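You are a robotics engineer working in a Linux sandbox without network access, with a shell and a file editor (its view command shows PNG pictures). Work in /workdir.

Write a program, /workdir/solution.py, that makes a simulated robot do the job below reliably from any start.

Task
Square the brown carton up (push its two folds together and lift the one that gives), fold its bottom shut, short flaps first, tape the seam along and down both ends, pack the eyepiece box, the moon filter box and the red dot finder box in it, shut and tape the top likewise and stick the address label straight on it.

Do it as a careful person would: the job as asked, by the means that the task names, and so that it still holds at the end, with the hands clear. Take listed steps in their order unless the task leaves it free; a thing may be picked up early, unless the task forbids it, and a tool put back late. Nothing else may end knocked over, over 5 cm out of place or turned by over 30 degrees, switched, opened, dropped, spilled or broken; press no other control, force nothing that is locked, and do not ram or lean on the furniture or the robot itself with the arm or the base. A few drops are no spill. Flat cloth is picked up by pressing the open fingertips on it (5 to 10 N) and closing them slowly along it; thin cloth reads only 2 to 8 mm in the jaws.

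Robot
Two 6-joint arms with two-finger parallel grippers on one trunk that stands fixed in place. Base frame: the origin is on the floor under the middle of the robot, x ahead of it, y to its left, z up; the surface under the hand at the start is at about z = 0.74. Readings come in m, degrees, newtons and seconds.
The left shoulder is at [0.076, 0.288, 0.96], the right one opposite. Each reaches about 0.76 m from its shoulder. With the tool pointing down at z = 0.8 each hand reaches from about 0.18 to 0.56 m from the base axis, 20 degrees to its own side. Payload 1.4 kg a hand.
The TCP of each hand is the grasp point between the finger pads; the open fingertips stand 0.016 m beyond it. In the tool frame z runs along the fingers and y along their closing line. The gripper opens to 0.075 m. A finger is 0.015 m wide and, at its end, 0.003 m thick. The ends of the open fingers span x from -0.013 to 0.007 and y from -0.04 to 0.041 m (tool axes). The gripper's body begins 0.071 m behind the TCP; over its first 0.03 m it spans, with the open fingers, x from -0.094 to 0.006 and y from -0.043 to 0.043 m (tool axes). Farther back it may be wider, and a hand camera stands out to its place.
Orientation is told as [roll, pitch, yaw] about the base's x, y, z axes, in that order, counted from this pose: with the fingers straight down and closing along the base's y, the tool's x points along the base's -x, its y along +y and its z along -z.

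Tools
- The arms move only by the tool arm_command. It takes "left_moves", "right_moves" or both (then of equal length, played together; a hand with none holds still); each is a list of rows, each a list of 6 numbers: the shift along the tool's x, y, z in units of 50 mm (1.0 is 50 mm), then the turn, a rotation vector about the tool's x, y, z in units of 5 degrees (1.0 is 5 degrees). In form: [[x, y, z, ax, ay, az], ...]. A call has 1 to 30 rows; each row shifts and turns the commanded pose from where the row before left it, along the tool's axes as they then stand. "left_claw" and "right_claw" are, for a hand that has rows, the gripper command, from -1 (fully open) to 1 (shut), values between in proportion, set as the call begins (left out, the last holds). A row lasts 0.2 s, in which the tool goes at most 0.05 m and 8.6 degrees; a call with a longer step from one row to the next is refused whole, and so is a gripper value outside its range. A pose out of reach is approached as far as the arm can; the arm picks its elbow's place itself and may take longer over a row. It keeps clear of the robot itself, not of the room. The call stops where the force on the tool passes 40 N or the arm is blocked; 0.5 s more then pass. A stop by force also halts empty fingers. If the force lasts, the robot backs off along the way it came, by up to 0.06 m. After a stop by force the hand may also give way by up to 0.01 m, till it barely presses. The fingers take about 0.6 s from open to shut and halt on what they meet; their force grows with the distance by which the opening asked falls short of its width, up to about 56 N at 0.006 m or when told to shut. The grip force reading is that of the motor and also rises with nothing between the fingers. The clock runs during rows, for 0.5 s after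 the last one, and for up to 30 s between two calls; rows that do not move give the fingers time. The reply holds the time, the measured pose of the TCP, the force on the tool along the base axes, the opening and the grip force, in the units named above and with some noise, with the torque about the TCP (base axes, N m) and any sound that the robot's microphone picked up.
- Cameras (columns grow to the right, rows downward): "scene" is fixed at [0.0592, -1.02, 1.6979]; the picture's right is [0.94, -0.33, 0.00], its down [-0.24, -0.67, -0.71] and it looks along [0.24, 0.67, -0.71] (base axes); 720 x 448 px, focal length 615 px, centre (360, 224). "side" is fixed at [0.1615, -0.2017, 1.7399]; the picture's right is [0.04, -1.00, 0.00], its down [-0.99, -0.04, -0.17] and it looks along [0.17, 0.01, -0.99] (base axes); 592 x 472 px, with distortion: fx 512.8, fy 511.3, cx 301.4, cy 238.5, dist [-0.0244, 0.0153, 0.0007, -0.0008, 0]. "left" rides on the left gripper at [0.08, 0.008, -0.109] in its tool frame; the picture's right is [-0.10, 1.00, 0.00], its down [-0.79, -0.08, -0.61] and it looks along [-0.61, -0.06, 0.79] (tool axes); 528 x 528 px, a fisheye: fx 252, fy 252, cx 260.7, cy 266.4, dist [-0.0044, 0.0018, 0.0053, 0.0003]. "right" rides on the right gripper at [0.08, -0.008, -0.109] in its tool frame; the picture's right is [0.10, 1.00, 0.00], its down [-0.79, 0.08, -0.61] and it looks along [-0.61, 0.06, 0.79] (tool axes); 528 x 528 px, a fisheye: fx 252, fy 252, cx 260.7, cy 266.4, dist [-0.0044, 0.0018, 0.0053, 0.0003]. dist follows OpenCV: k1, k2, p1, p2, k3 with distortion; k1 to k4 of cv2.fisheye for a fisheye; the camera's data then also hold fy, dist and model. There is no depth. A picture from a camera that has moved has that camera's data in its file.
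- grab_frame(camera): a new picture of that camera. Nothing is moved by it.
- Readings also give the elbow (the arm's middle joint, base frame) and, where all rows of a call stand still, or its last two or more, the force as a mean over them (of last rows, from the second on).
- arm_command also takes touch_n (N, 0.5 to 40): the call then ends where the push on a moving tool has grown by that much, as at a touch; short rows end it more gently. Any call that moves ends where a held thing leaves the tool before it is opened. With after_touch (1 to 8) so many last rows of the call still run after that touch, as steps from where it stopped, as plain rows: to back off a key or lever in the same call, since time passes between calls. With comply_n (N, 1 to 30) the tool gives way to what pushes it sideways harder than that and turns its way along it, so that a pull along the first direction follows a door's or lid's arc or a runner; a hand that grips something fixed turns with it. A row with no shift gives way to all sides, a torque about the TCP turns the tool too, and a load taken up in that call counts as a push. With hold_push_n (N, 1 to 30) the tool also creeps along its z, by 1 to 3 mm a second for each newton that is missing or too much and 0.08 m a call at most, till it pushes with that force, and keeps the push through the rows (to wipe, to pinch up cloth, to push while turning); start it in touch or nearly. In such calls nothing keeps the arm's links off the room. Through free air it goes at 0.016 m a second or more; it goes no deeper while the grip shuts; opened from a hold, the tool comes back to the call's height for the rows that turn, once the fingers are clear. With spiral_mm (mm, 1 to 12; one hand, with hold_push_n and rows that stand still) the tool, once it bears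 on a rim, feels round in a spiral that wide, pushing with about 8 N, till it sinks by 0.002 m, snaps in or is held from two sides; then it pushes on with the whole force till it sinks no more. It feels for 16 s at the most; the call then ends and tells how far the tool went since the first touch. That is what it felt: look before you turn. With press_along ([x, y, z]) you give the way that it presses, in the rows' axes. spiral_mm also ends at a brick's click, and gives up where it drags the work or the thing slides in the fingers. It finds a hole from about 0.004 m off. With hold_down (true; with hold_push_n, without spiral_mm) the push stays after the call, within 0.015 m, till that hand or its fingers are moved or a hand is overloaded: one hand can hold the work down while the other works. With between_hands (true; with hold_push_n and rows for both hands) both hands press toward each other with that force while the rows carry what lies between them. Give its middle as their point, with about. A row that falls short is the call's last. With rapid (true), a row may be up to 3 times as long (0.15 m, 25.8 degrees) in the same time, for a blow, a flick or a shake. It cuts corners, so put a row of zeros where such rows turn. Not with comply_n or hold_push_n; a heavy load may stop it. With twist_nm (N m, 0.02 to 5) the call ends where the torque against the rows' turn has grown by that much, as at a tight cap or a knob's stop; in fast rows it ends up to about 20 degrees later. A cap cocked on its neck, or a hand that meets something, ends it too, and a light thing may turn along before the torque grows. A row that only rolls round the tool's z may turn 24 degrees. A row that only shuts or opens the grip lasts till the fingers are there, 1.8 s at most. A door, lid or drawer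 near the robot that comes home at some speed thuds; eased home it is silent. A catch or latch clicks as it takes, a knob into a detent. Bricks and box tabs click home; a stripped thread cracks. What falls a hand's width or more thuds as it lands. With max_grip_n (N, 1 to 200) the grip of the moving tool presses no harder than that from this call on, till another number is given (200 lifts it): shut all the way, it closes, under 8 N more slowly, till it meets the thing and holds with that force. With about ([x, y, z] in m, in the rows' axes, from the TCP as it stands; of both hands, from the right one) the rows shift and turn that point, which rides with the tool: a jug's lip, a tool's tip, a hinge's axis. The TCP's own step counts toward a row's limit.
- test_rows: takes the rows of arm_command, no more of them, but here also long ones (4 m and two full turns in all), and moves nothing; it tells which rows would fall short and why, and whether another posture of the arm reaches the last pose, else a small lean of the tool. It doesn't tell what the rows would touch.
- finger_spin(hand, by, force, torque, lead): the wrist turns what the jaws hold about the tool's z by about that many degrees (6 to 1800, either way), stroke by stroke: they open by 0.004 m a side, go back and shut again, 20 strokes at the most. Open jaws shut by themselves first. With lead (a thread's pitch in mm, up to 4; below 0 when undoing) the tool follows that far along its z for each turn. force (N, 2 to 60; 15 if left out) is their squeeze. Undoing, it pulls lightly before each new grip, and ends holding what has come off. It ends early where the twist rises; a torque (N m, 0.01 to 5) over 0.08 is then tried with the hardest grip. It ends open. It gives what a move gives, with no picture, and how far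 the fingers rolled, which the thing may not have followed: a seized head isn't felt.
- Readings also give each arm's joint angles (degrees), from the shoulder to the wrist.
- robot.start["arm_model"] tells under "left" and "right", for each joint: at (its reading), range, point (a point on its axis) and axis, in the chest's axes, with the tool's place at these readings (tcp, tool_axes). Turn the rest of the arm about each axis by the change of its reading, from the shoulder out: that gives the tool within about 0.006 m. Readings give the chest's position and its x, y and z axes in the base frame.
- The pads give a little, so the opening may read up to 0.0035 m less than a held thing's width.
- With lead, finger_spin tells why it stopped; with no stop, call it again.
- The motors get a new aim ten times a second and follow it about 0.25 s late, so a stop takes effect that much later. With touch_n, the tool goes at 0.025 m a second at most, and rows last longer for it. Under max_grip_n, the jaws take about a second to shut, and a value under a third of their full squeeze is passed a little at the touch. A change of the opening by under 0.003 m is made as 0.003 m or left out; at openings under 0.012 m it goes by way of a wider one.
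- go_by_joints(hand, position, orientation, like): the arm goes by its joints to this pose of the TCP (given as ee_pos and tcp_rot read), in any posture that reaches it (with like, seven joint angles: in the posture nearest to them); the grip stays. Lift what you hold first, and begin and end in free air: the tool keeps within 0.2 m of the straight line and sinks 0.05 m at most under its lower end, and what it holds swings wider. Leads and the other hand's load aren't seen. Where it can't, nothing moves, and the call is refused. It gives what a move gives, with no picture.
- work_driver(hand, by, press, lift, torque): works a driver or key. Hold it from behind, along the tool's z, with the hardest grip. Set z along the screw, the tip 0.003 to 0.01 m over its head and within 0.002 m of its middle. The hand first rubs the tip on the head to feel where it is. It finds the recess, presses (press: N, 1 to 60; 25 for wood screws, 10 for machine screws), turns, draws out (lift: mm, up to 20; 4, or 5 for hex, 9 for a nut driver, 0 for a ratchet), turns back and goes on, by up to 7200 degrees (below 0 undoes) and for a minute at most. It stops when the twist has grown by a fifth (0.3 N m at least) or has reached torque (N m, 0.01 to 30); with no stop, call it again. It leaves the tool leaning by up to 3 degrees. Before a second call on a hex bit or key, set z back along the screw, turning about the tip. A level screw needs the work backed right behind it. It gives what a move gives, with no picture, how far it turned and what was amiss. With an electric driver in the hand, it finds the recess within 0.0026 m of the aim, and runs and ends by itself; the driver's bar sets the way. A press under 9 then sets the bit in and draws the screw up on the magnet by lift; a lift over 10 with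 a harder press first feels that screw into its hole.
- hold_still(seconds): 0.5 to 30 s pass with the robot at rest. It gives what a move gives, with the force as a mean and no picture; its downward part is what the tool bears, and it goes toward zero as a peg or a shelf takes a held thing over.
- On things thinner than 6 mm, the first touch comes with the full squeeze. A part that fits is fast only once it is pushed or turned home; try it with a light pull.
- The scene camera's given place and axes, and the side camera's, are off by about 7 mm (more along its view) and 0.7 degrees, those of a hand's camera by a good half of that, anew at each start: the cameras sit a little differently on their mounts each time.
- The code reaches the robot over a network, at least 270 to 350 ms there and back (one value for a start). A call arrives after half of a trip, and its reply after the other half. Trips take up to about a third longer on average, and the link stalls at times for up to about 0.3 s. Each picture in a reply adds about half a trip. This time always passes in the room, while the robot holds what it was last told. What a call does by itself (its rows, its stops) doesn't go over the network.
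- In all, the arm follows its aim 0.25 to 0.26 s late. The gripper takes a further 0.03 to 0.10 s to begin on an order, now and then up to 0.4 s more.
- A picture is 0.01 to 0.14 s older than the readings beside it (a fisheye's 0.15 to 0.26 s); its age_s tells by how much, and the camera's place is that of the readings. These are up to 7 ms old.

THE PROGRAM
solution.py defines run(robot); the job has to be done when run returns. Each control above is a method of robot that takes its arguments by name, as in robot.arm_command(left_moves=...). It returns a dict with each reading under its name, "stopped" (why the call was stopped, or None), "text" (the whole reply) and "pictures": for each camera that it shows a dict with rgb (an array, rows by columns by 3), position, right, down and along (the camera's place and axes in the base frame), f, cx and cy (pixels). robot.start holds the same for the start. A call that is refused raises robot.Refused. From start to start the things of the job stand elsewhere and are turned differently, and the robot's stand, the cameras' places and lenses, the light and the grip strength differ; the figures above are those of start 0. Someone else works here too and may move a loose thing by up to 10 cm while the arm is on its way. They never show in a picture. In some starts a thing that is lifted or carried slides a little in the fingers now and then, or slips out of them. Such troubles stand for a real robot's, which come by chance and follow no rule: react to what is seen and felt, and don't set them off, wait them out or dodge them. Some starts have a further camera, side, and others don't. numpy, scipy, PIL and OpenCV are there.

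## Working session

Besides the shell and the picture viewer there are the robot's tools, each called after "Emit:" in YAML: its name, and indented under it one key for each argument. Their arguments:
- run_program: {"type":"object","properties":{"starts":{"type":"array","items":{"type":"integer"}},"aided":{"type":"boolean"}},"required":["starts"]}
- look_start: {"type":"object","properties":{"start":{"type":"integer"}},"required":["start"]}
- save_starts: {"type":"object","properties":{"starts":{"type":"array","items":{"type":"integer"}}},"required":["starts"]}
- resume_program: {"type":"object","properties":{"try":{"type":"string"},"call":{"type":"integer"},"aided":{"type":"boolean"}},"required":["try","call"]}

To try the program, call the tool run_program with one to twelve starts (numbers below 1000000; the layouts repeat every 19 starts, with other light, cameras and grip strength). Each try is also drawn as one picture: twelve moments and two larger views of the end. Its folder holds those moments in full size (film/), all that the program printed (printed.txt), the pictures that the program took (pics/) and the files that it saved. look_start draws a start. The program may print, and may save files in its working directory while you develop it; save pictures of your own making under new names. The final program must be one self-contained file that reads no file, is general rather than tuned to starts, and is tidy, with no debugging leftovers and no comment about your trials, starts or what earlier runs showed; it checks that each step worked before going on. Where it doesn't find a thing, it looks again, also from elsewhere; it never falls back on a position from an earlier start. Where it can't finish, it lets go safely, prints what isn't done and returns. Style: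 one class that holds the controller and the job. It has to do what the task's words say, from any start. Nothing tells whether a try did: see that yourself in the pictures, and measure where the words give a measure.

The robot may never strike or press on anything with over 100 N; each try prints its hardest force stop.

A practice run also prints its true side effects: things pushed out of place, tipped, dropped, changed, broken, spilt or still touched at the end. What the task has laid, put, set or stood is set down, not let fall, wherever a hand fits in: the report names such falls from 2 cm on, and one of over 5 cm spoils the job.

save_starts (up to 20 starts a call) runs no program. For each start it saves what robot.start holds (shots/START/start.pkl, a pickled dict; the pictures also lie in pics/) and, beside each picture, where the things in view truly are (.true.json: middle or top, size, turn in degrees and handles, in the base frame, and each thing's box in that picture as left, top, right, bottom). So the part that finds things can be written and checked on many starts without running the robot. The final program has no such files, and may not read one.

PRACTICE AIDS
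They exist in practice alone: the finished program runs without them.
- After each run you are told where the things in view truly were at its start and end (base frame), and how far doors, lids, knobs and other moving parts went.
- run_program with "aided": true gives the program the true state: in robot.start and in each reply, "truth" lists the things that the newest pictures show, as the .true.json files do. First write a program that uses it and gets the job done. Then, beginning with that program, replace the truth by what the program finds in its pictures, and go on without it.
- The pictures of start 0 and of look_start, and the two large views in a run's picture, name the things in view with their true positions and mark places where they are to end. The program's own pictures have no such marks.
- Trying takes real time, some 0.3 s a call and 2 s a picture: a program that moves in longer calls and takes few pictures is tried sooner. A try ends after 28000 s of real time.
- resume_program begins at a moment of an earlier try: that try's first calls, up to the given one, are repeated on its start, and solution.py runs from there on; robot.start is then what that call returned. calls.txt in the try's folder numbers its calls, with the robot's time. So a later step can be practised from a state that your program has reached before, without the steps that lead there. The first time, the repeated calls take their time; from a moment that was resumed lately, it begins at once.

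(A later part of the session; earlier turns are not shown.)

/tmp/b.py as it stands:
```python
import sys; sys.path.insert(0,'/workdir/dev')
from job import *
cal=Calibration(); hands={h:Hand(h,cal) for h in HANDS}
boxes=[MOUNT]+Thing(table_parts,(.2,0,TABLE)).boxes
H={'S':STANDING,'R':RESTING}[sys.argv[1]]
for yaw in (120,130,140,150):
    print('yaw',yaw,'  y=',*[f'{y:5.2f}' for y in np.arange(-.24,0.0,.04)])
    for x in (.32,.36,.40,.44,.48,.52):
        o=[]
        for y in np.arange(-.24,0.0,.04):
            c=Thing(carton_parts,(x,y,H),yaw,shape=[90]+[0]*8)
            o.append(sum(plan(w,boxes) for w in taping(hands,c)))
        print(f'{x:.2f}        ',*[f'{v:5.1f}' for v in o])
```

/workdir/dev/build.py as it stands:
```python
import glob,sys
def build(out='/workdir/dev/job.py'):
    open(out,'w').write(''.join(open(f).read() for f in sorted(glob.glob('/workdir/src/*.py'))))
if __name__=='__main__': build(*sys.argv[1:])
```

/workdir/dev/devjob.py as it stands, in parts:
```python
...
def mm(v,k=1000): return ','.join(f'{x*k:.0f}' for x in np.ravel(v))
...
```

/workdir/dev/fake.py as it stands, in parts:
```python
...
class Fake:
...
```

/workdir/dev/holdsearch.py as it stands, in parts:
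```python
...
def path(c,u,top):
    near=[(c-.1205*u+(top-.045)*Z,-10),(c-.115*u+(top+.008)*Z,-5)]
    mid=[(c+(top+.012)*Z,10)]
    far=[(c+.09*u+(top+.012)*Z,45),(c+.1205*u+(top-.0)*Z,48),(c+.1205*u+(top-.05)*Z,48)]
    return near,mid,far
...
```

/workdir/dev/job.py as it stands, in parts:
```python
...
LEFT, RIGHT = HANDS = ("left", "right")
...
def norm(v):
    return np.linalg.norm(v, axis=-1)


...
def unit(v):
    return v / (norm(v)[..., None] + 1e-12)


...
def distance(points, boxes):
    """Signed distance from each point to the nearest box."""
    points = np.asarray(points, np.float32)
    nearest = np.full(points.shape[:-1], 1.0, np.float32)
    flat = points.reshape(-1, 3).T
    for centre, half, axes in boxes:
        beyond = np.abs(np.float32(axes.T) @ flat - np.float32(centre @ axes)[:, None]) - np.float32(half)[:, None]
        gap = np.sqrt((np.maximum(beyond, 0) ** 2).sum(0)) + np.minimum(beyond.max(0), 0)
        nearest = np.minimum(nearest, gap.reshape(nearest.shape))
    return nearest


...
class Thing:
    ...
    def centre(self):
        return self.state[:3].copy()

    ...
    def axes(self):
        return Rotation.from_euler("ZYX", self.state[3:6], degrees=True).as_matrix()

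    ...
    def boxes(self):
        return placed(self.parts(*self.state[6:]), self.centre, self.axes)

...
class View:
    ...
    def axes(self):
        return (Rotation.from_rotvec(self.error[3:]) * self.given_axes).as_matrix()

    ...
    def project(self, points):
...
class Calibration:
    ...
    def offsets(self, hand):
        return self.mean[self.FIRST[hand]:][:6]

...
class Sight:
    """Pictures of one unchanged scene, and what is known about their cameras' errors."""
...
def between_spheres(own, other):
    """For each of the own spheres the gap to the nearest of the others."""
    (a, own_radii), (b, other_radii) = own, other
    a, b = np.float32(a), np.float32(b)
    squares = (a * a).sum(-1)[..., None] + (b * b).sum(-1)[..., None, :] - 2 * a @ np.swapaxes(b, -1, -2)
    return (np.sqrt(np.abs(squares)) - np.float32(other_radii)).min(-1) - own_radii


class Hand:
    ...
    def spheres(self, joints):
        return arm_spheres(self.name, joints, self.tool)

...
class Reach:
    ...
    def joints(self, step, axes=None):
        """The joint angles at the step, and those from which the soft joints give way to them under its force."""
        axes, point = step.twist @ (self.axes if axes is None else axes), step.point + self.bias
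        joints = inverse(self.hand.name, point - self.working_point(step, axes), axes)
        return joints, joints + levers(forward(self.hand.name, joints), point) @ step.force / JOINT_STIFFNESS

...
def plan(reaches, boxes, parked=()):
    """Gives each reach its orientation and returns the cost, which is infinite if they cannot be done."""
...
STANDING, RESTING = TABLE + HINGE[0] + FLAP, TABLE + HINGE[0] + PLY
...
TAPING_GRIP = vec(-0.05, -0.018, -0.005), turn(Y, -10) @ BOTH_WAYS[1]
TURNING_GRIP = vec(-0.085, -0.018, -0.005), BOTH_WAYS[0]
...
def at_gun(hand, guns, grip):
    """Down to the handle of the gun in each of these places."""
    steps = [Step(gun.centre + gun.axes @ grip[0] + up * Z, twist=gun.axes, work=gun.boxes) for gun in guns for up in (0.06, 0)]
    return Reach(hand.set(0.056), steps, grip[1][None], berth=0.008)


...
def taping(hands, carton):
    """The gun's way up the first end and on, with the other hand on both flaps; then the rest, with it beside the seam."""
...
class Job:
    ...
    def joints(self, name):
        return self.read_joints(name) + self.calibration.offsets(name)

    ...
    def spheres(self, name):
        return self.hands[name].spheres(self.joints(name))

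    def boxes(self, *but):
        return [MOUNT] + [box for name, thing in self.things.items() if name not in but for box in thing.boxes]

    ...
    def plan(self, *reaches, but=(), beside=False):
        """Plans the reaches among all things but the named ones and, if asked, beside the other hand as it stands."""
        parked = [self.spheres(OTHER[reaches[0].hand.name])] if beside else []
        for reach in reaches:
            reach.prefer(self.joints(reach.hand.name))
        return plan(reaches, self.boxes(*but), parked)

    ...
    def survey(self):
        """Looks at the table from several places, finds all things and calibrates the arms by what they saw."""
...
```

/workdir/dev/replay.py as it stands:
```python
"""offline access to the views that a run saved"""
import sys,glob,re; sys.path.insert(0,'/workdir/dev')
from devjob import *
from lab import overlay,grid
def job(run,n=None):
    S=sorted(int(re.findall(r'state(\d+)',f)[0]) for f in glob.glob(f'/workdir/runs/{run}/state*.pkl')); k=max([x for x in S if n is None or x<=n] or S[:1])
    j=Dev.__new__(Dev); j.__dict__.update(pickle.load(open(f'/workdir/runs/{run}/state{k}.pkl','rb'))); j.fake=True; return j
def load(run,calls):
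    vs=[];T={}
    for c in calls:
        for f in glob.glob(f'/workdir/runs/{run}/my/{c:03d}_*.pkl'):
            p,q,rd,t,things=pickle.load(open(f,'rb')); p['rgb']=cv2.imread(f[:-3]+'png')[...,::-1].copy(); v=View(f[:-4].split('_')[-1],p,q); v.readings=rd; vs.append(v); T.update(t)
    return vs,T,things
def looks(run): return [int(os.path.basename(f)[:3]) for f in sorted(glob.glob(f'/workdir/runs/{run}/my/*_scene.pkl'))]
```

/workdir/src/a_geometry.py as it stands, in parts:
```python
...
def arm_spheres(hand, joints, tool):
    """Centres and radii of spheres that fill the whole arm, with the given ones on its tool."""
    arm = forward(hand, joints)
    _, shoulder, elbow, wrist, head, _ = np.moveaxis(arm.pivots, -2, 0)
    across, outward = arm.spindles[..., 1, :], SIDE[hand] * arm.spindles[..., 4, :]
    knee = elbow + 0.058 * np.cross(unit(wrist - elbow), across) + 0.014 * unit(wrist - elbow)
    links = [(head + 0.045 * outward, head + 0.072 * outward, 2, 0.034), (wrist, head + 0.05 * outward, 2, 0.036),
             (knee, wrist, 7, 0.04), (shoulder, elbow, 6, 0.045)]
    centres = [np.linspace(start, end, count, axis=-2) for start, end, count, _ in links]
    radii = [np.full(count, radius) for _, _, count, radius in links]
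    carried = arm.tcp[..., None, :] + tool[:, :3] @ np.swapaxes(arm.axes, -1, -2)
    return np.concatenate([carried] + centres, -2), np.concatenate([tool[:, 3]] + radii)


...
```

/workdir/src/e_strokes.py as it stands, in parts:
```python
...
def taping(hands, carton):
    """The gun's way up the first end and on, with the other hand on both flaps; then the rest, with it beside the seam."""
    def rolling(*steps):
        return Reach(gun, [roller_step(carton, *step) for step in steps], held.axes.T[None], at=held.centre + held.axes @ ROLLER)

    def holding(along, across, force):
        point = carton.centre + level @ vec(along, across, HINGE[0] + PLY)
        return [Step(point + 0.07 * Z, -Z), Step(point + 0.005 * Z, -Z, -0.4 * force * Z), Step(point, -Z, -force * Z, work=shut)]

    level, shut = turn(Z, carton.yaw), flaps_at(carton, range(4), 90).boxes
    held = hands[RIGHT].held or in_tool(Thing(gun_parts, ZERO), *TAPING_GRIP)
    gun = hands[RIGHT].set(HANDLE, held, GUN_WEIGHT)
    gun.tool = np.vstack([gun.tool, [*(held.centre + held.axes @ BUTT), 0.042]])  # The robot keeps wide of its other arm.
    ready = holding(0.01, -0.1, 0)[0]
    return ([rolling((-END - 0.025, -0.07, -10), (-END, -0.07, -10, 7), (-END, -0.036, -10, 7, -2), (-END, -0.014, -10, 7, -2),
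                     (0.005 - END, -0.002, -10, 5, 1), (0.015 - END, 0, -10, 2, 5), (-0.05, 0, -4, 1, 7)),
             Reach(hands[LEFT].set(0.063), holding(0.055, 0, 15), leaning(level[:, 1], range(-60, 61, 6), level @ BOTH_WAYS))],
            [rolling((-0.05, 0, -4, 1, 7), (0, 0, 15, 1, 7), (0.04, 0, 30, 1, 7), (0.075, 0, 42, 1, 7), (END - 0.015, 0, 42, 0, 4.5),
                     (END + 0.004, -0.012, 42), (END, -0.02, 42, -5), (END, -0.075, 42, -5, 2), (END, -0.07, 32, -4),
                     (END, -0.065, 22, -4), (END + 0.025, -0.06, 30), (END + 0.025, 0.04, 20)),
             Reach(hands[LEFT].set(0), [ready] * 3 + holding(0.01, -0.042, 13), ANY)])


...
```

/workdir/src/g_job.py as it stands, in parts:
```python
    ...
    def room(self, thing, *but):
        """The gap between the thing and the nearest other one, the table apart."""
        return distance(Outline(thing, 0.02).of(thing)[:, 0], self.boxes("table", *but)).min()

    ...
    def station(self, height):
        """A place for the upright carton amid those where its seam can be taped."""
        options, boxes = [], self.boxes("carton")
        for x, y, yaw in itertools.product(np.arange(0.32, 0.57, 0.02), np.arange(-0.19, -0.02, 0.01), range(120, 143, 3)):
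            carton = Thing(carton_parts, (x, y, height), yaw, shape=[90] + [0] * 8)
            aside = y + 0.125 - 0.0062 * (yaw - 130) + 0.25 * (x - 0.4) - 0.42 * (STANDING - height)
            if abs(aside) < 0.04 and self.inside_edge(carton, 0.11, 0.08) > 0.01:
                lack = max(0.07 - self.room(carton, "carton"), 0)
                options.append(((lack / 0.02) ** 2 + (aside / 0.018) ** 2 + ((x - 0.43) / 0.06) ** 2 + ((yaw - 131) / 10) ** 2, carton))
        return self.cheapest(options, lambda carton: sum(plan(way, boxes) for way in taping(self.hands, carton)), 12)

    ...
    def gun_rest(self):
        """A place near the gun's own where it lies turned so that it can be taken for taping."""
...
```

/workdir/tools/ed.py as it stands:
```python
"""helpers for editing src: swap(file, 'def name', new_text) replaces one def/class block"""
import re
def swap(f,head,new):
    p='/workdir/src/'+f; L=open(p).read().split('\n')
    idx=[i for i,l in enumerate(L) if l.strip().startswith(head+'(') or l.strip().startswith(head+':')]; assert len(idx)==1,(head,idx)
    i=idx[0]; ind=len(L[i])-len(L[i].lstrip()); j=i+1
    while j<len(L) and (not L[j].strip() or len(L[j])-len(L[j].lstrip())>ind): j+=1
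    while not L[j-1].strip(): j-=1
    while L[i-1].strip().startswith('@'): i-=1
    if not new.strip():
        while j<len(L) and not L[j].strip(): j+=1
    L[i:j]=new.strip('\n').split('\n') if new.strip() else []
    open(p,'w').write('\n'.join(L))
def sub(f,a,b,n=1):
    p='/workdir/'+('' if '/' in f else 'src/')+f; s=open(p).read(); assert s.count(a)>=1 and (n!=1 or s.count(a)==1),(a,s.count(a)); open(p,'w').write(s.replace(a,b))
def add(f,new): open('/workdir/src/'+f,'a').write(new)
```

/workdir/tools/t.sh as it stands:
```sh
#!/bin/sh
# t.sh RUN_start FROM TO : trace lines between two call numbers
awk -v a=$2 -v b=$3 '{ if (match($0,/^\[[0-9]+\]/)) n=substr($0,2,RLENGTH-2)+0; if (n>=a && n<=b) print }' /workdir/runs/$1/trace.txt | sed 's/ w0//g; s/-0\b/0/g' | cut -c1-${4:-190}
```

```bash
cd /workdir; tools/t.sh 060_start4 168 177 170;  tools/t.sh 060_start4 208 260 200 | grep -v rip
```

```text
[169] 330 travel |l 335,7,879 e1,1,7 F1,1,1 |r 489,-252,874 e2,-3,2 F0,0,0 
[170] 331 settle |l 335,7,879 e1,1,7 F0,0,1 |r 489,-252,874 e2,-3,2 F1,0,0 
[171] 332 settle |l 337,5,877 e-3,1,2 F-2,0,0 |r 490,-249,874 e2,-5,-5 F1,0,0 
[172] 333 settle |l 338,7,877 e-4,-1,0 F-1,0,1 |r 487,-246,875 e2,-3,-7 F0,-1,0 
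[173] 335 swing |l 354,-16,883 e-10,8,-7 F-1,4,0 |r 472,-221,879 e14,-15,-8 F4,-4,-2 C=352,-155,867,-58,90
[174] 337 swing |l 349,-19,880 e-7,6,-9 F0,2,0 |r 478,-218,884 e9,-14,-2 F0,-2,0 C=355,-159,869,-55,90
[175] 340 swing |l 317,-8,876 e0,-1,-4 F1,-1,0 |r 513,-233,883 e-2,2,5 F-3,1,0 C=361,-164,866,-50,90
[176] 343 travel |l 396,71,989 e-6,-2,-7 F2,-1,0 |r 355,-193,1086 e6,0,1 F1,0,2 
  track 179 sc67 at 421,-117,866 y130 err -1,0,0 y0.2 W87/88 fl 47,88,42,88 {'lB': 88, 'fB': 44, 'bB': 46, 'rB': 88} guess 1,3,0 y-2
[209] 389 take |l 398,72,991 e-5,0,-4 F1,0,0 |r 451,-484,819 e-9,-6,-29 F0,0,-4 w22 held -1,0,2 hd -2,-2,1 G=449,-433,822,74,1
  209 lay_ta r1.4/t10a-178c0 l1.6/t36a130c130
[210] 394 travel |l 383,-72,1009 e0,1,4 F-1,2,-1 w63 |r 563,-278,1043 e0,-5,-36 F3,-1,-4 w22 held 0,-3,-1 hd -1,-5,0 G=565,-289,992,128,90
[211] 395 settle |l 383,-72,1009 e0,1,4 F0,1,0 w63 |r 563,-277,1043 e0,-4,-36 F2,0,-4 w22 held -1,-3,-1 hd -1,-5,-1 
[212] 399 lay_ta |l 382,-67,934 e41,-49,77 F-1,1,16 w62 |r 563,-277,1043 e0,-4,-36 F2,0,-3 w22 held 0,-3,-2 hd -1,-5,-1 lB=90 bB=88 fB=90 rB=90
[213] 403 lay_ta |l 382,-67,934 e41,-49,77 F-1,2,18 w62 |r 540,-258,1042 e36,-44,-4 F5,-7,-2 w22 held -4,-8,-2 hd -4,-6,-3 G=543,-273,993,128,90
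[214] 407 lay_ta |l 382,-67,934 e41,-49,77 F0,1,16 w63 |r 485,-187,1117 e7,-2,15 F0,0,4 w22 held -3,-3,-1 hd -3,-3,-2 G=489,-202,1069,132,90 bT=0
[215] 410 lay_ta |l 385,-71,1010 e-1,-1,-3 F0,-1,0 w63 |r 485,-187,1117 e6,-2,15 F2,-1,3 w22 held -2,-3,-1 hd -3,-4,-1 
  215 lay_ta l0.7/t72a90c175
[216] 412 travel |l 499,-32,1005 e-2,-1,5 F-3,0,-1 |r 485,-187,1117 e6,-2,15 F1,-1,2 w22 held -2,-3,-1 hd -3,-3,-1 
[217] 417 lay_ta |l 499,-32,1005 e-1,-1,5 F-2,1,0 |r 312,21,1095 e7,-7,15 F0,-2,2 w22 held 0,-4,1 hd 1,-2,2 G=339,-19,1070,-51,91
[218] 419 settle |l 454,-68,997 e2,2,-5 F3,-1,0 |r 312,21,1095 e7,-7,15 F-1,-1,2 w22 held 1,-4,1 hd 1,-2,2 
[219] 421 lay_ta |l 450,-65,925 e14,-13,82 F0,2,14 |r 312,21,1095 e7,-7,15 F-1,-1,2 w22 held 0,-4,0 hd 0,-2,2 
[220] 424 lay_ta |l 450,-65,925 e14,-13,82 F0,2,13 |r 287,48,1094 e6,-15,-21 F0,-4,-5 w22 held 1,-3,2 hd 1,0,3 G=313,8,1069,-53,91
     > the left forearm leant on something, up to 5 N
[221] 426 lay_ta |l 450,-65,925 e14,-13,82 F-1,0,13 |r 282,51,1093 e6,-18,-22 F0,-8,-7 w22 held 2,-3,1 hd 1,-1,3 G=307,9,1067,-54,92
     > the left forearm leant on something, up to 6 N
[222] 428 lay_ta |l 450,-65,925 e14,-13,82 F0,1,13 |r 276,59,1083 e4,-15,-31 F-1,-7,-8 w22 held 2,-2,1 hd 1,-1,2 G=301,18,1057,-54,90
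     > the left forearm leant on something, up to 6 N
[223] 432 lay_ta |l 450,-65,925 e14,-14,82 F0,1,13 |r 276,59,1015 e-14,21,-1 F-3,4,-3 w22 held -1,-1,2 hd -1,0,2 G=301,21,992,-53,89
     > the left forearm leant on something, up to 5 N
[224] 435 lay_ta |l 450,-65,925 e14,-14,82 F-1,2,14 |r 315,16,1061 e-14,19,-16 F-3,4,-3 w22 held -1,1,2 hd -1,2,1 G=333,-11,1022,-48,91
     > heard: snap
[225] 438 lay_ta |l 450,-65,925 e14,-14,82 F0,1,14 |r 302,33,1168 e-1,2,-38 F0,0,-5 w22 held 0,2,1 hd 1,3,1 G=318,8,1126,-48,91
[226] 441 lay_ta |l 494,-32,1002 e-5,-1,1 F-4,0,0 |r 302,33,1169 e-1,2,-37 F1,0,-5 w22 held 1,1,1 hd 0,3,1 
  226 put rinf/t10a-178c0
[227] 447 travel |l 494,-32,1003 e-4,-1,3 F-3,1,0 |r 449,-479,823 e1,-4,-9 F2,-1,-4 w22 held 5,-1,5 hd 5,-1,0 G=447,-422,825,75,3
[228] 448 settle |l 494,-32,1003 e-4,-1,3 F-3,0,0 |r 448,-479,823 e0,-5,-10 F1,0,-3 w22 held 5,0,5 hd 5,-2,-1 
[229] 449 settle |l 495,-32,1003 e-4,-1,3 F-2,0,-1 |r 451,-483,826 e-2,-2,-11 F-3,2,-4 w22 held 4,-1,5 hd 6,-1,-1 G=449,-426,827,74,3
[230] 450 settle |l 495,-32,1003 e-4,-1,3 F-2,1,-1 |r 450,-485,823 e0,-6,-9 F1,-1,-4 w22 held 5,-1,6 hd 5,-2,0 G=449,-427,824,74,4
[231] 451 put |l 495,-32,1003 e-4,-1,3 F-2,0,0 |r 449,-482,776 e-1,-7,-6 F0,0,-2 w22 held 3,0,5 hd 4,-2,0 G=447,-426,777,74,4
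[232] 453 put |l 495,-32,1003 e-4,-1,3 F-2,0,0 |r 450,-479,765 e6,3,9 F0,0,2 w22 held 5,-1,3 hd 5,-2,-1 G=448,-421,770,74,1
[234] 456 put |l 495,-32,1003 e-3,-1,3 F-3,0,-1 |r 447,-482,816 e-2,1,-12 F2,-1,-1 w56 
[235] 458 travel |l 427,38,1042 e2,-3,-1 F1,0,1 |r 344,-292,988 e4,-1,-1 F1,-1,0 w56 
  track 238 sc59 at 419,-118,866 y130 err -2,0,0 y0.3 W88/88 fl 89,90,90,90 {'lB': 90, 'fB': 90, 'bB': 89, 'rB': 90} guess -2,0,0 y0
== 238 tape t=458 cpu=6 wall=152
  238 swing l1.5/t54a101c61 r0.5/t63a-100c102
[239] 469 travel |l 295,-25,894 e2,-1,5 F0,0,1 |r 466,-272,897 e-3,-3,0 F-1,0,0 
[240] 470 settle |l 295,-26,894 e2,-1,5 F0,0,1 |r 466,-272,897 e-3,-3,0 F-2,1,1 
[241] 473 swing |l 315,-47,901 e-15,14,-23 F-2,3,-1 |r 449,-246,896 e7,-9,-5 F3,-4,0 
[242] 477 swing |l 388,-20,929 e-5,0,0 F-2,1,1 |r 450,-236,919 e-1,-1,0 F-1,0,0 C=346,-147,895,-63,180
[243] 481 swing |l 423,37,866 e2,-1,-3 F1,-2,-1 |r 514,-252,872 e0,2,4 F-2,1,0 
[244] 483 travel |l 344,-8,1005 e1,1,0 F2,-2,0 |r 389,-288,969 e3,1,-1 F1,-1,0 
[248] 487 travel |l 307,-69,1007 e0,3,-1 F0,1,0 |r 355,-269,974 e4,-2,0 F0,-2,0 
  track 251 sc61 at 344,-149,818 y-63 err -3,0,0 y0.2 W92/88 fl 0,0,0,0 {'lB': 90, 'fB': 90, 'bB': 89, 'rB': 90} guess -96,-29,0 y7
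  251 stand_ l1.2/t56a-0c0 r0.3/t27a-170c77
[252] 499 travel |l 226,-221,932 e20,-8,27 F1,-1,1 w45 |r 329,-401,1028 e0,0,-6 F0,0,-1 
     > left hand out of reach, approached as far as the arm can: row 10 (row 10: the arm would meet the robot's body; short by 0.032 m and 2.0 degrees)
[253] 500 travel |l 226,-221,932 e19,-7,27 F0,0,1 w45 |r 330,-402,1034 e-1,-1,-1 F0,-1,0 
     > left hand out of reach, approached as far as the arm can: row 1 (row 1: the arm would meet the robot's body; short by 0.034 m and 3.0 degrees)
[254] 501 travel |l 226,-220,932 e19,-7,27 F0,0,1 w45 |r 332,-399,1033 e2,0,6 F1,-2,1 
     > left hand out of reach, approached as far as the arm can: row 1 (row 1: the arm would meet the robot's body; short by 0.033 m and 3.0 degrees)
UNFINISHED turn_over: the hands were stopped on their way
```

View /workdir/runs/060_start4/film.png

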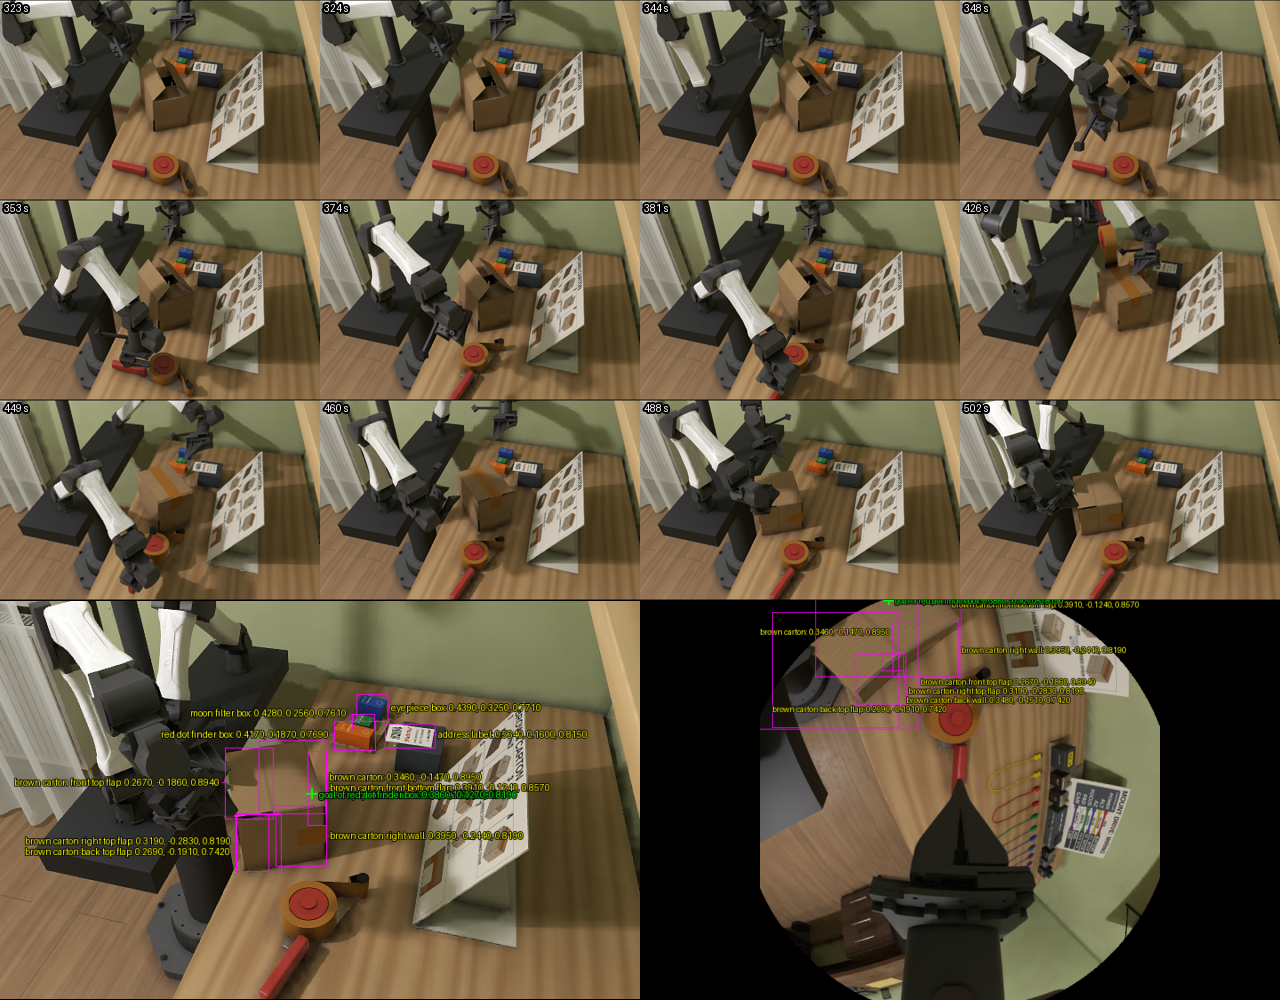

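```bash
cd /workdir; cat > /tmp/a.py <<'E'
import sys; sys.path.insert(0,'/workdir/dev')
from replay import *
ims=[]
for run,calls in(('059_start4',(221,222)),('058_start4',(112,113,114,115,116,117,118,119,120)),('060_start4',(247,249,250,251))):
    j=job(run); vs,T,th=load(run,calls); S=Sight(vs,j.calibration)
    for v in S.views:
        if v.name!='scene' and run!='059_start4': continue
        k=1.6; im=cv2.resize(v.rgb[...,::-1],None,fx=k,fy=k); im=np.uint8(255*(im/255.)**.7)
        for h,(hand,q) in v.readings.items():
            c,r=hand.spheres(q+j.calibration.offsets(h)); c,r=c[-17:],r[-17:]
            for p,rr in zip(c,r):
                if (p-v.eye)@v.axes[:,2]>.02: u=v.project(p)*k; cv2.circle(im,(int(u[0]),int(u[1])),int(rr/norm(p-v.eye)*v.focus[0]*k),(0,255,255) if h==LEFT else (255,255,0),1)
        ims.append(im[:560,:840] if v.name=='scene' else im[200:760,:840])
cv2.imwrite('v/m.png',np.vstack([np.hstack(ims[:2]),np.hstack(ims[2:4])]))
E
python /tmp/a.py
```

```text
(no output)
```

View /workdir/v/m.png

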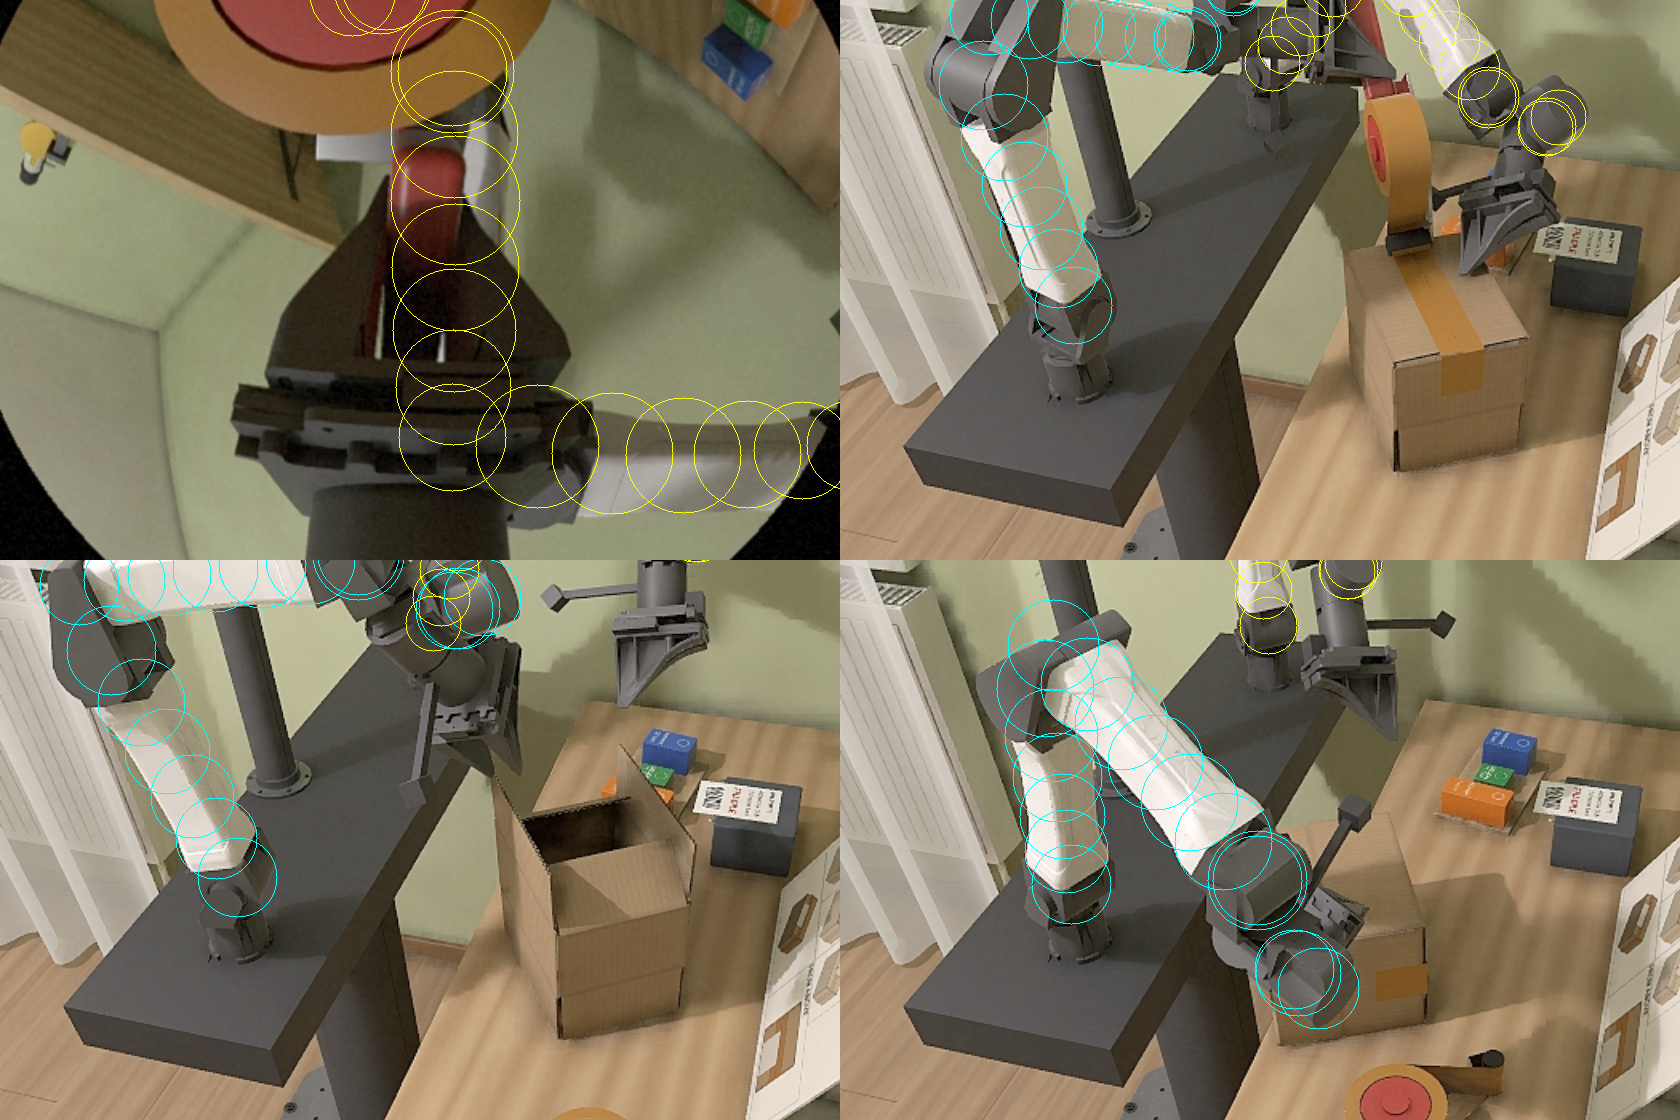

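```bash
cd /workdir; cat > /tmp/a.py <<'E'
import sys; sys.path.insert(0,'/workdir/dev')
from replay import *
def recs(p):
    f=open(p,'rb')
    while 1:
        try: yield pickle.load(f)
        except EOFError: return
for run,st,ns in(('059_start4',219,(211,212,213)),('060_start4',200,(219,220,221,222,223))):
  j=job(run,st); j0=job('059_start4',219)
  for n,c,aim,r in recs(f'/workdir/runs/{run}/log.pkl'):
    if n in ns:
        j.reading=r; A=j.arm(LEFT); el,wr=A.pivots[2],A.pivots[3]; c,rr=j0.hands[RIGHT].spheres(j.joints(RIGHT)); u=unit(wr-el)
        up=np.cross(u,A.spindles[1]); rel=(c-el)@np.column_stack([u,A.spindles[1],up])
        t=np.clip(rel[:,0],0,norm(wr-el)); d=norm(rel-np.outer(t,X))-rr; i=d.argmin(); k=d[:52].argmin()
        S=j.hands[LEFT].spheres(j.joints(LEFT)); g=between_spheres((c,rr),(S[0][-17:],S[1][-17:]))
        print(run,n,'axis dist',mm(d[i]),'rel',mm(rel[i]),i,'finger',mm(d[k]),mm(rel[k]),'model gap',mm(g.min()),g.argmin())
E
python /tmp/a.py
```

```text
059_start4 211 axis dist 81 rel 99,-70,44 77 finger 92 162,-94,7 model gap 29 77
059_start4 212 axis dist 74 rel 94,-65,39 77 finger 88 158,-90,3 model gap 23 77
059_start4 213 axis dist 74 rel 94,-65,39 77 finger 88 157,-90,3 model gap 23 77
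060_start4 219 axis dist 111 rel 86,-105,42 77 finger 121 152,-123,9 model gap 63 77
060_start4 220 axis dist 91 rel 56,-89,25 77 finger 107 123,-109,-6 model gap 50 77
060_start4 221 axis dist 89 rel 53,-88,23 77 finger 107 119,-109,-9 model gap 50 77
060_start4 222 axis dist 82 rel 49,-83,10 77 finger 105 115,-105,-22 model gap 50 77
060_start4 223 axis dist 94 rel 84,-89,-35 85 finger 125 153,-113,-59 model gap 70 93
```

```bash
cd /workdir; ls runs/060_start4/film; python - <<'E'
import cv2,glob
f=sorted(glob.glob('/workdir/runs/060_start4/film/*'))
im=cv2.imread([x for x in f if '426' in x][0] if any('426' in x for x in f) else f[7]); print(im.shape)
im=im[:260,150:560]; cv2.imwrite('/workdir/v/m.png',cv2.resize((255*(im/255.)**.7).astype('uint8'),None,fx=3,fy=3,interpolation=cv2.INTER_CUBIC))
E
```

```text
00_323s.png
01_324s.png
02_344s.png
03_348s.png
04_353s.png
05_374s.png
06_381s.png
07_426s.png
08_449s.png
09_460s.png
10_488s.png
11_502s.png
(400, 640, 3)
```

View /workdir/v/m.png

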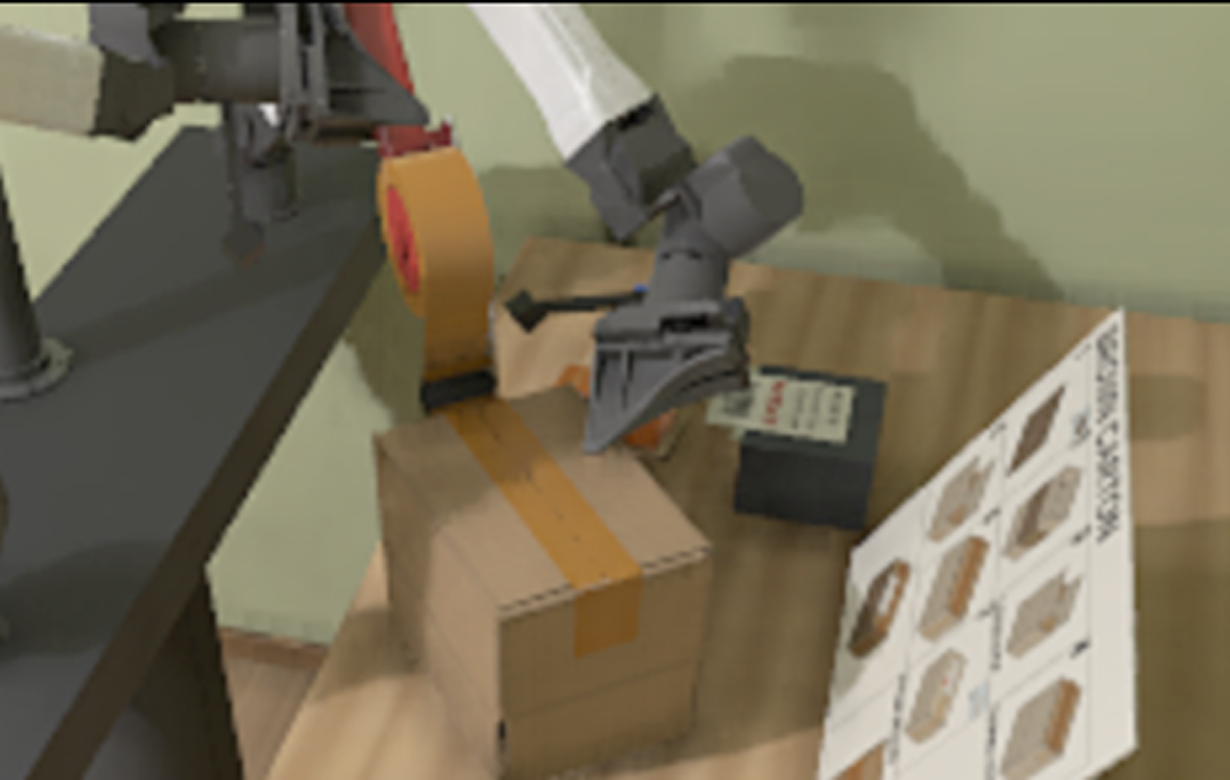

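```bash
cd /workdir; python - <<'E'
import sys; sys.path.insert(0,'tools')
from ed import *
sub('a_geometry.py','''    links = [(head + 0.045 * outward, head + 0.072 * outward, 2, 0.034), (wrist, head + 0.05 * outward, 2, 0.036),
             (knee, wrist, 7, 0.04), (shoulder, elbow, 6, 0.045)]''','''    hinge = (elbow + knee) / 2 + 0.02 * unit(wrist - elbow)
    links = [(head + 0.045 * outward, head + 0.072 * outward, 2, 0.034), (wrist, head + 0.05 * outward, 2, 0.036),
             (knee, wrist, 7, 0.04), (hinge - 0.04 * across, hinge + 0.04 * across, 2, 0.05), (shoulder, elbow, 6, 0.045)]''')
sub('e_strokes.py',"BUTT), 0.042]","BUTT), 0.036]")
E
python dev/build.py; sed -i 's/(120,130,140,150)/(122,130,138,146)/; s/np.arange(-.24,0.0,.04)/np.arange(-.2,-0.01,.025)/g' /tmp/b.py;  python /tmp/b.py S > /tmp/S.txt & python /tmp/b.py R > /tmp/R.txt; wait; paste /tmp/S.txt /tmp/R.txt
```

```text
yaw 122   y= -0.20 -0.18 -0.15 -0.13 -0.10 -0.08 -0.05 -0.03	yaw 122   y= -0.20 -0.18 -0.15 -0.13 -0.10 -0.08 -0.05 -0.03
0.32           3.0   2.0   3.0   9.2  16.1  24.0   inf   inf	0.32           inf   inf   inf   7.8  12.5   inf   inf   inf
0.36           4.9   8.0  22.4   inf   inf   inf   inf   inf	0.36           inf   inf   5.5   2.7   9.4  28.2   inf   inf
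0.40          12.7   inf   inf   inf   inf   inf   inf   inf	0.40           inf   inf  12.1   9.4   7.8   inf   inf   inf
0.44          17.0   inf   inf   inf   inf   inf   inf   inf	0.44           inf   inf   inf   inf   inf   inf   inf   inf
0.48          15.2   inf   inf   inf   inf   inf   inf   inf	0.48           inf   inf   inf   inf   inf   inf   inf   inf
0.52           inf   inf   inf   inf   inf   inf   inf   inf	0.52           inf   inf   inf   inf   inf   inf   inf   inf
yaw 130   y= -0.20 -0.18 -0.15 -0.13 -0.10 -0.08 -0.05 -0.03	yaw 130   y= -0.20 -0.18 -0.15 -0.13 -0.10 -0.08 -0.05 -0.03
0.32           6.0   2.7   1.3   0.3   0.0   0.1   1.1   5.9	0.32           inf   inf   inf   inf   4.9   3.4   3.9  19.6
0.36           inf   3.2   1.3   0.7   0.8   5.6  13.8  20.7	0.36           inf   inf   inf   inf   3.1   1.0   8.0  19.2
0.40           inf   4.4   2.2   3.2  12.2  28.9   inf   inf	0.40           inf   inf   inf   4.7   1.9   0.7   8.0  29.0
0.44           7.5   5.0   5.5  17.9   inf   inf   inf   inf	0.44           inf   inf   6.2   3.4   3.0   4.2   6.4   inf
0.48           9.6   6.1  13.0   inf   inf   inf   inf   inf	0.48           inf  12.8  15.9  25.6  26.5   inf   inf   inf
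0.52          13.1   8.4  10.0  30.7   inf   inf   inf   inf	0.52          13.5  21.5   inf   inf   inf   inf   inf   inf
yaw 138   y= -0.20 -0.18 -0.15 -0.13 -0.10 -0.08 -0.05 -0.03	yaw 138   y= -0.20 -0.18 -0.15 -0.13 -0.10 -0.08 -0.05 -0.03
0.32           inf   inf   4.5   2.0   0.7   0.1   0.0   0.0	0.32           inf   inf   inf   inf   inf   5.2   2.1   0.4
0.36           inf   inf   5.4   2.5   0.7   0.0   0.0   0.1	0.36           inf   inf   inf   inf   inf   4.4   1.6   0.2
0.40           inf   inf   5.3   2.4   0.6   0.2   0.2   4.0	0.40           inf   inf   inf   inf   inf   2.9   0.8   0.2
0.44           inf   inf   4.7   2.0   0.9   1.3   7.9  19.8	0.44           inf   inf   inf   inf   3.7   1.2   0.1   0.3
0.48           inf   7.8   4.3   2.8   2.9   7.2  28.4   inf	0.48           inf   inf   inf   5.7   2.5   0.7   0.6   2.2
0.52          15.0   9.4   4.4   3.8   6.7  17.7   inf   inf	0.52           inf   inf   8.2   6.2   5.5   8.4  15.7  18.2
yaw 146   y= -0.20 -0.18 -0.15 -0.13 -0.10 -0.08 -0.05 -0.03	yaw 146   y= -0.20 -0.18 -0.15 -0.13 -0.10 -0.08 -0.05 -0.03
0.32           inf   inf   inf   inf   3.7   1.4   0.3   0.0	0.32           inf   inf   inf   inf   inf   inf   inf  13.9
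0.36           inf   inf   inf   inf   4.6   2.0   0.3   0.0	0.36           inf   inf   inf   inf   inf   inf   inf   2.5
0.40           inf   inf   inf   inf   4.6   1.9   0.3   0.0	0.40           inf   inf   inf   inf   inf   inf   4.1   1.4
0.44           inf   inf   inf   inf   3.7   1.4   0.1   0.0	0.44           inf   inf   inf   inf   inf   inf   2.6   0.5
0.48           inf   inf   inf   5.2   2.5   0.5   0.3   0.8	0.48           inf   inf   inf   inf   inf   4.1   1.3   0.0
0.52           inf   inf   inf   inf   5.5   2.7   2.9   4.8	0.52           inf   inf   inf   inf   4.9   2.0   0.6   0.3
```

```bash
cd /workdir; python - <<'E'
import sys; sys.path.insert(0,'tools')
from ed import *
sub('g_job.py',"np.arange(-0.19, -0.02, 0.01), range(120, 143, 3)","np.arange(-0.2, -0.01, 0.01), range(124, 146, 3)")
sub('g_job.py',"aside = y + 0.125 - 0.0062 * (yaw - 130) + 0.25 * (x - 0.4) - 0.42 * (STANDING - height)","aside = y + 0.15 - 0.008 * (yaw - 130) + 0.43 * (x - 0.4) - 0.75 * (STANDING - height)")
sub('g_job.py',"((x - 0.43) / 0.06) ** 2 + ((yaw - 131) / 10) ** 2","((x - 0.42) / 0.06) ** 2 + ((yaw - 136) / 10) ** 2")
sub('g_job.py',"lack = max(0.07 - self.room(carton, \"carton\"), 0)","lack = max(0.06 - self.room(carton, \"carton\"), 0)")
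E
python dev/build.py; cat > /tmp/c.py <<'E'
import sys; sys.path.insert(0,'/workdir/dev')
from fake import *; from devjob import *
for n in eval(sys.argv[1]):
    j=Dev(Fake(n)); j.survey(); o=f'{n} edge {j.things["table"].centre[0]:.2f}'
    j.things['gun']=g=(j.things.__setitem__('carton',j.station(STANDING)) or j.gun_rest())
    o+=f' gun {mm(g.centre[:2]-j.gun_home.centre[:2])} y{g.yaw:.0f} c{[round(plan([at_gun(j.hands[RIGHT],[x],k)],j.boxes("gun")),1) for x,k in((j.gun_home,TURNING_GRIP),(g,TURNING_GRIP),(g,TAPING_GRIP))]}'
    for H in(STANDING,RESTING):
        c=j.station(H); o+=f' | {mm(c.centre[:2])} y{c.yaw:.0f} room {mm(j.room(c,"carton"))} c{[round(plan(w,j.boxes("carton")),1) for w in taping(j.hands,c)]}'
    print(o.replace('np.float64','').replace('np.float32',''),flush=True)
E
python /tmp/c.py "range(0,19,2)" > /tmp/S.txt & python /tmp/c.py "range(1,19,2)" > /tmp/R.txt; wait; cat /tmp/S.txt /tmp/R.txt | sort -n
```

```text
0 edge 0.22 gun -30,0 y55 c[(0.7), (0.7), (0.0)] | 440,-170 y130 room 43 c[(0.7), (3.8)] | 440,-130 y130 room 36 c[(0.0), (6.6)]
1 edge 0.32 gun -30,-20 y35 c[(0.7), (0.7), (0.3)] | 480,-190 y130 room 36 c[(3.0), (3.0)] | 520,-190 y127 room 55 c[(4.5), (18.6)]
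2 edge 0.20 gun -30,0 y35 c[(0.7), (0.7), (0.0)] | 400,-100 y136 room 63 c[(0.0), (0.3)] | 400,-70 y133 room 48 c[(0.0), (0.7)]
3 edge 0.22 gun -10,-20 y65 c[(0.7), (0.7), (0.0)] | 400,-100 y136 room 66 c[(0.0), (0.3)] | 420,-80 y133 room 45 c[(0.0), (0.8)]
4 edge 0.26 gun -10,20 y75 c[(0.7), (0.7), (0.0)] | 420,-90 y139 room 98 c[(0.0), (0.3)] | 420,-60 y136 room 94 c[(0.0), (0.5)]
5 edge 0.27 gun -30,20 y65 c[(0.7), (0.7), (0.0)] | 420,-110 y136 room 53 c[(0.0), (1.1)] | 420,-110 y130 room 47 c[(0.0), (2.2)]
6 edge 0.21 gun -30,0 y65 c[(0.7), (0.8), (0.0)] | 380,-170 y127 room 52 c[(0.0), (2.8)] | 440,-110 y130 room 26 c[(0.0), (3.7)]
7 edge 0.37 gun -50,20 y55 c[(1.6), (0.7), (0.0)] | 520,-100 y142 room 98 c[(0.7), (0.6)] | 520,-60 y142 room 57 c[(0.0), (1.7)]
8 edge 0.26 gun -10,40 y75 c[(0.7), (0.8), (0.0)] | 420,-90 y139 room 93 c[(0.0), (0.3)] | 420,-60 y136 room 80 c[(0.0), (0.5)]
9 edge 0.26 gun -10,20 y75 c[(0.7), (0.9), (0.0)] | 400,-100 y136 room 54 c[(0.0), (0.3)] | 420,-110 y130 room 51 c[(0.0), (2.2)]
10 edge 0.27 gun -30,0 y65 c[(0.7), (0.7), (0.0)] | 420,-160 y130 room 43 c[(0.5), (3.3)] | 480,-140 y130 room 49 c[(0.3), (19.0)]
11 edge 0.31 gun -10,0 y75 c[(0.7), (0.7), (0.2)] | 460,-120 y136 room 103 c[(0.1), (2.2)] | 460,-70 y136 room 66 c[(0.0), (0.3)]
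12 edge 0.27 gun -30,-20 y65 c[(0.7), (0.7), (0.0)] | 420,-90 y139 room 79 c[(0.0), (0.3)] | 440,-70 y136 room 57 c[(0.0), (0.5)]
13 edge 0.27 gun -10,40 y75 c[(0.7), (0.7), (0.0)] | 420,-90 y139 room 87 c[(0.0), (0.3)] | 420,-60 y136 room 63 c[(0.0), (0.5)]
14 edge 0.16 gun -30,0 y65 c[(0.7), (0.7), (0.0)] | 360,-110 y133 room 54 c[(0.0), (0.2)] | 360,-80 y130 room 52 c[(0.0), (1.3)]
15 edge 0.17 gun -30,20 y55 c[(0.7), (0.7), (0.0)] | 400,-170 y127 room 31 c[(0.1), (3.7)] | 400,-120 y127 room 31 c[(0.0), (11.0)]
16 edge 0.26 gun -30,0 y65 c[(0.7), (0.7), (0.0)] | 420,-90 y139 room 99 c[(0.0), (0.3)] | 420,-60 y136 room 98 c[(0.0), (0.5)]
17 edge 0.22 gun -30,20 y65 c[(0.7), (0.7), (0.0)] | 420,-110 y136 room 49 c[(0.0), (1.1)] | 440,-90 y133 room 41 c[(0.0), (1.1)]
18 edge 0.20 gun -30,20 y65 c[(0.7), (0.7), (0.0)] | 400,-100 y136 room 63 c[(0.0), (0.3)] | 400,-50 y136 room 61 c[(0.0), (0.5)]
```

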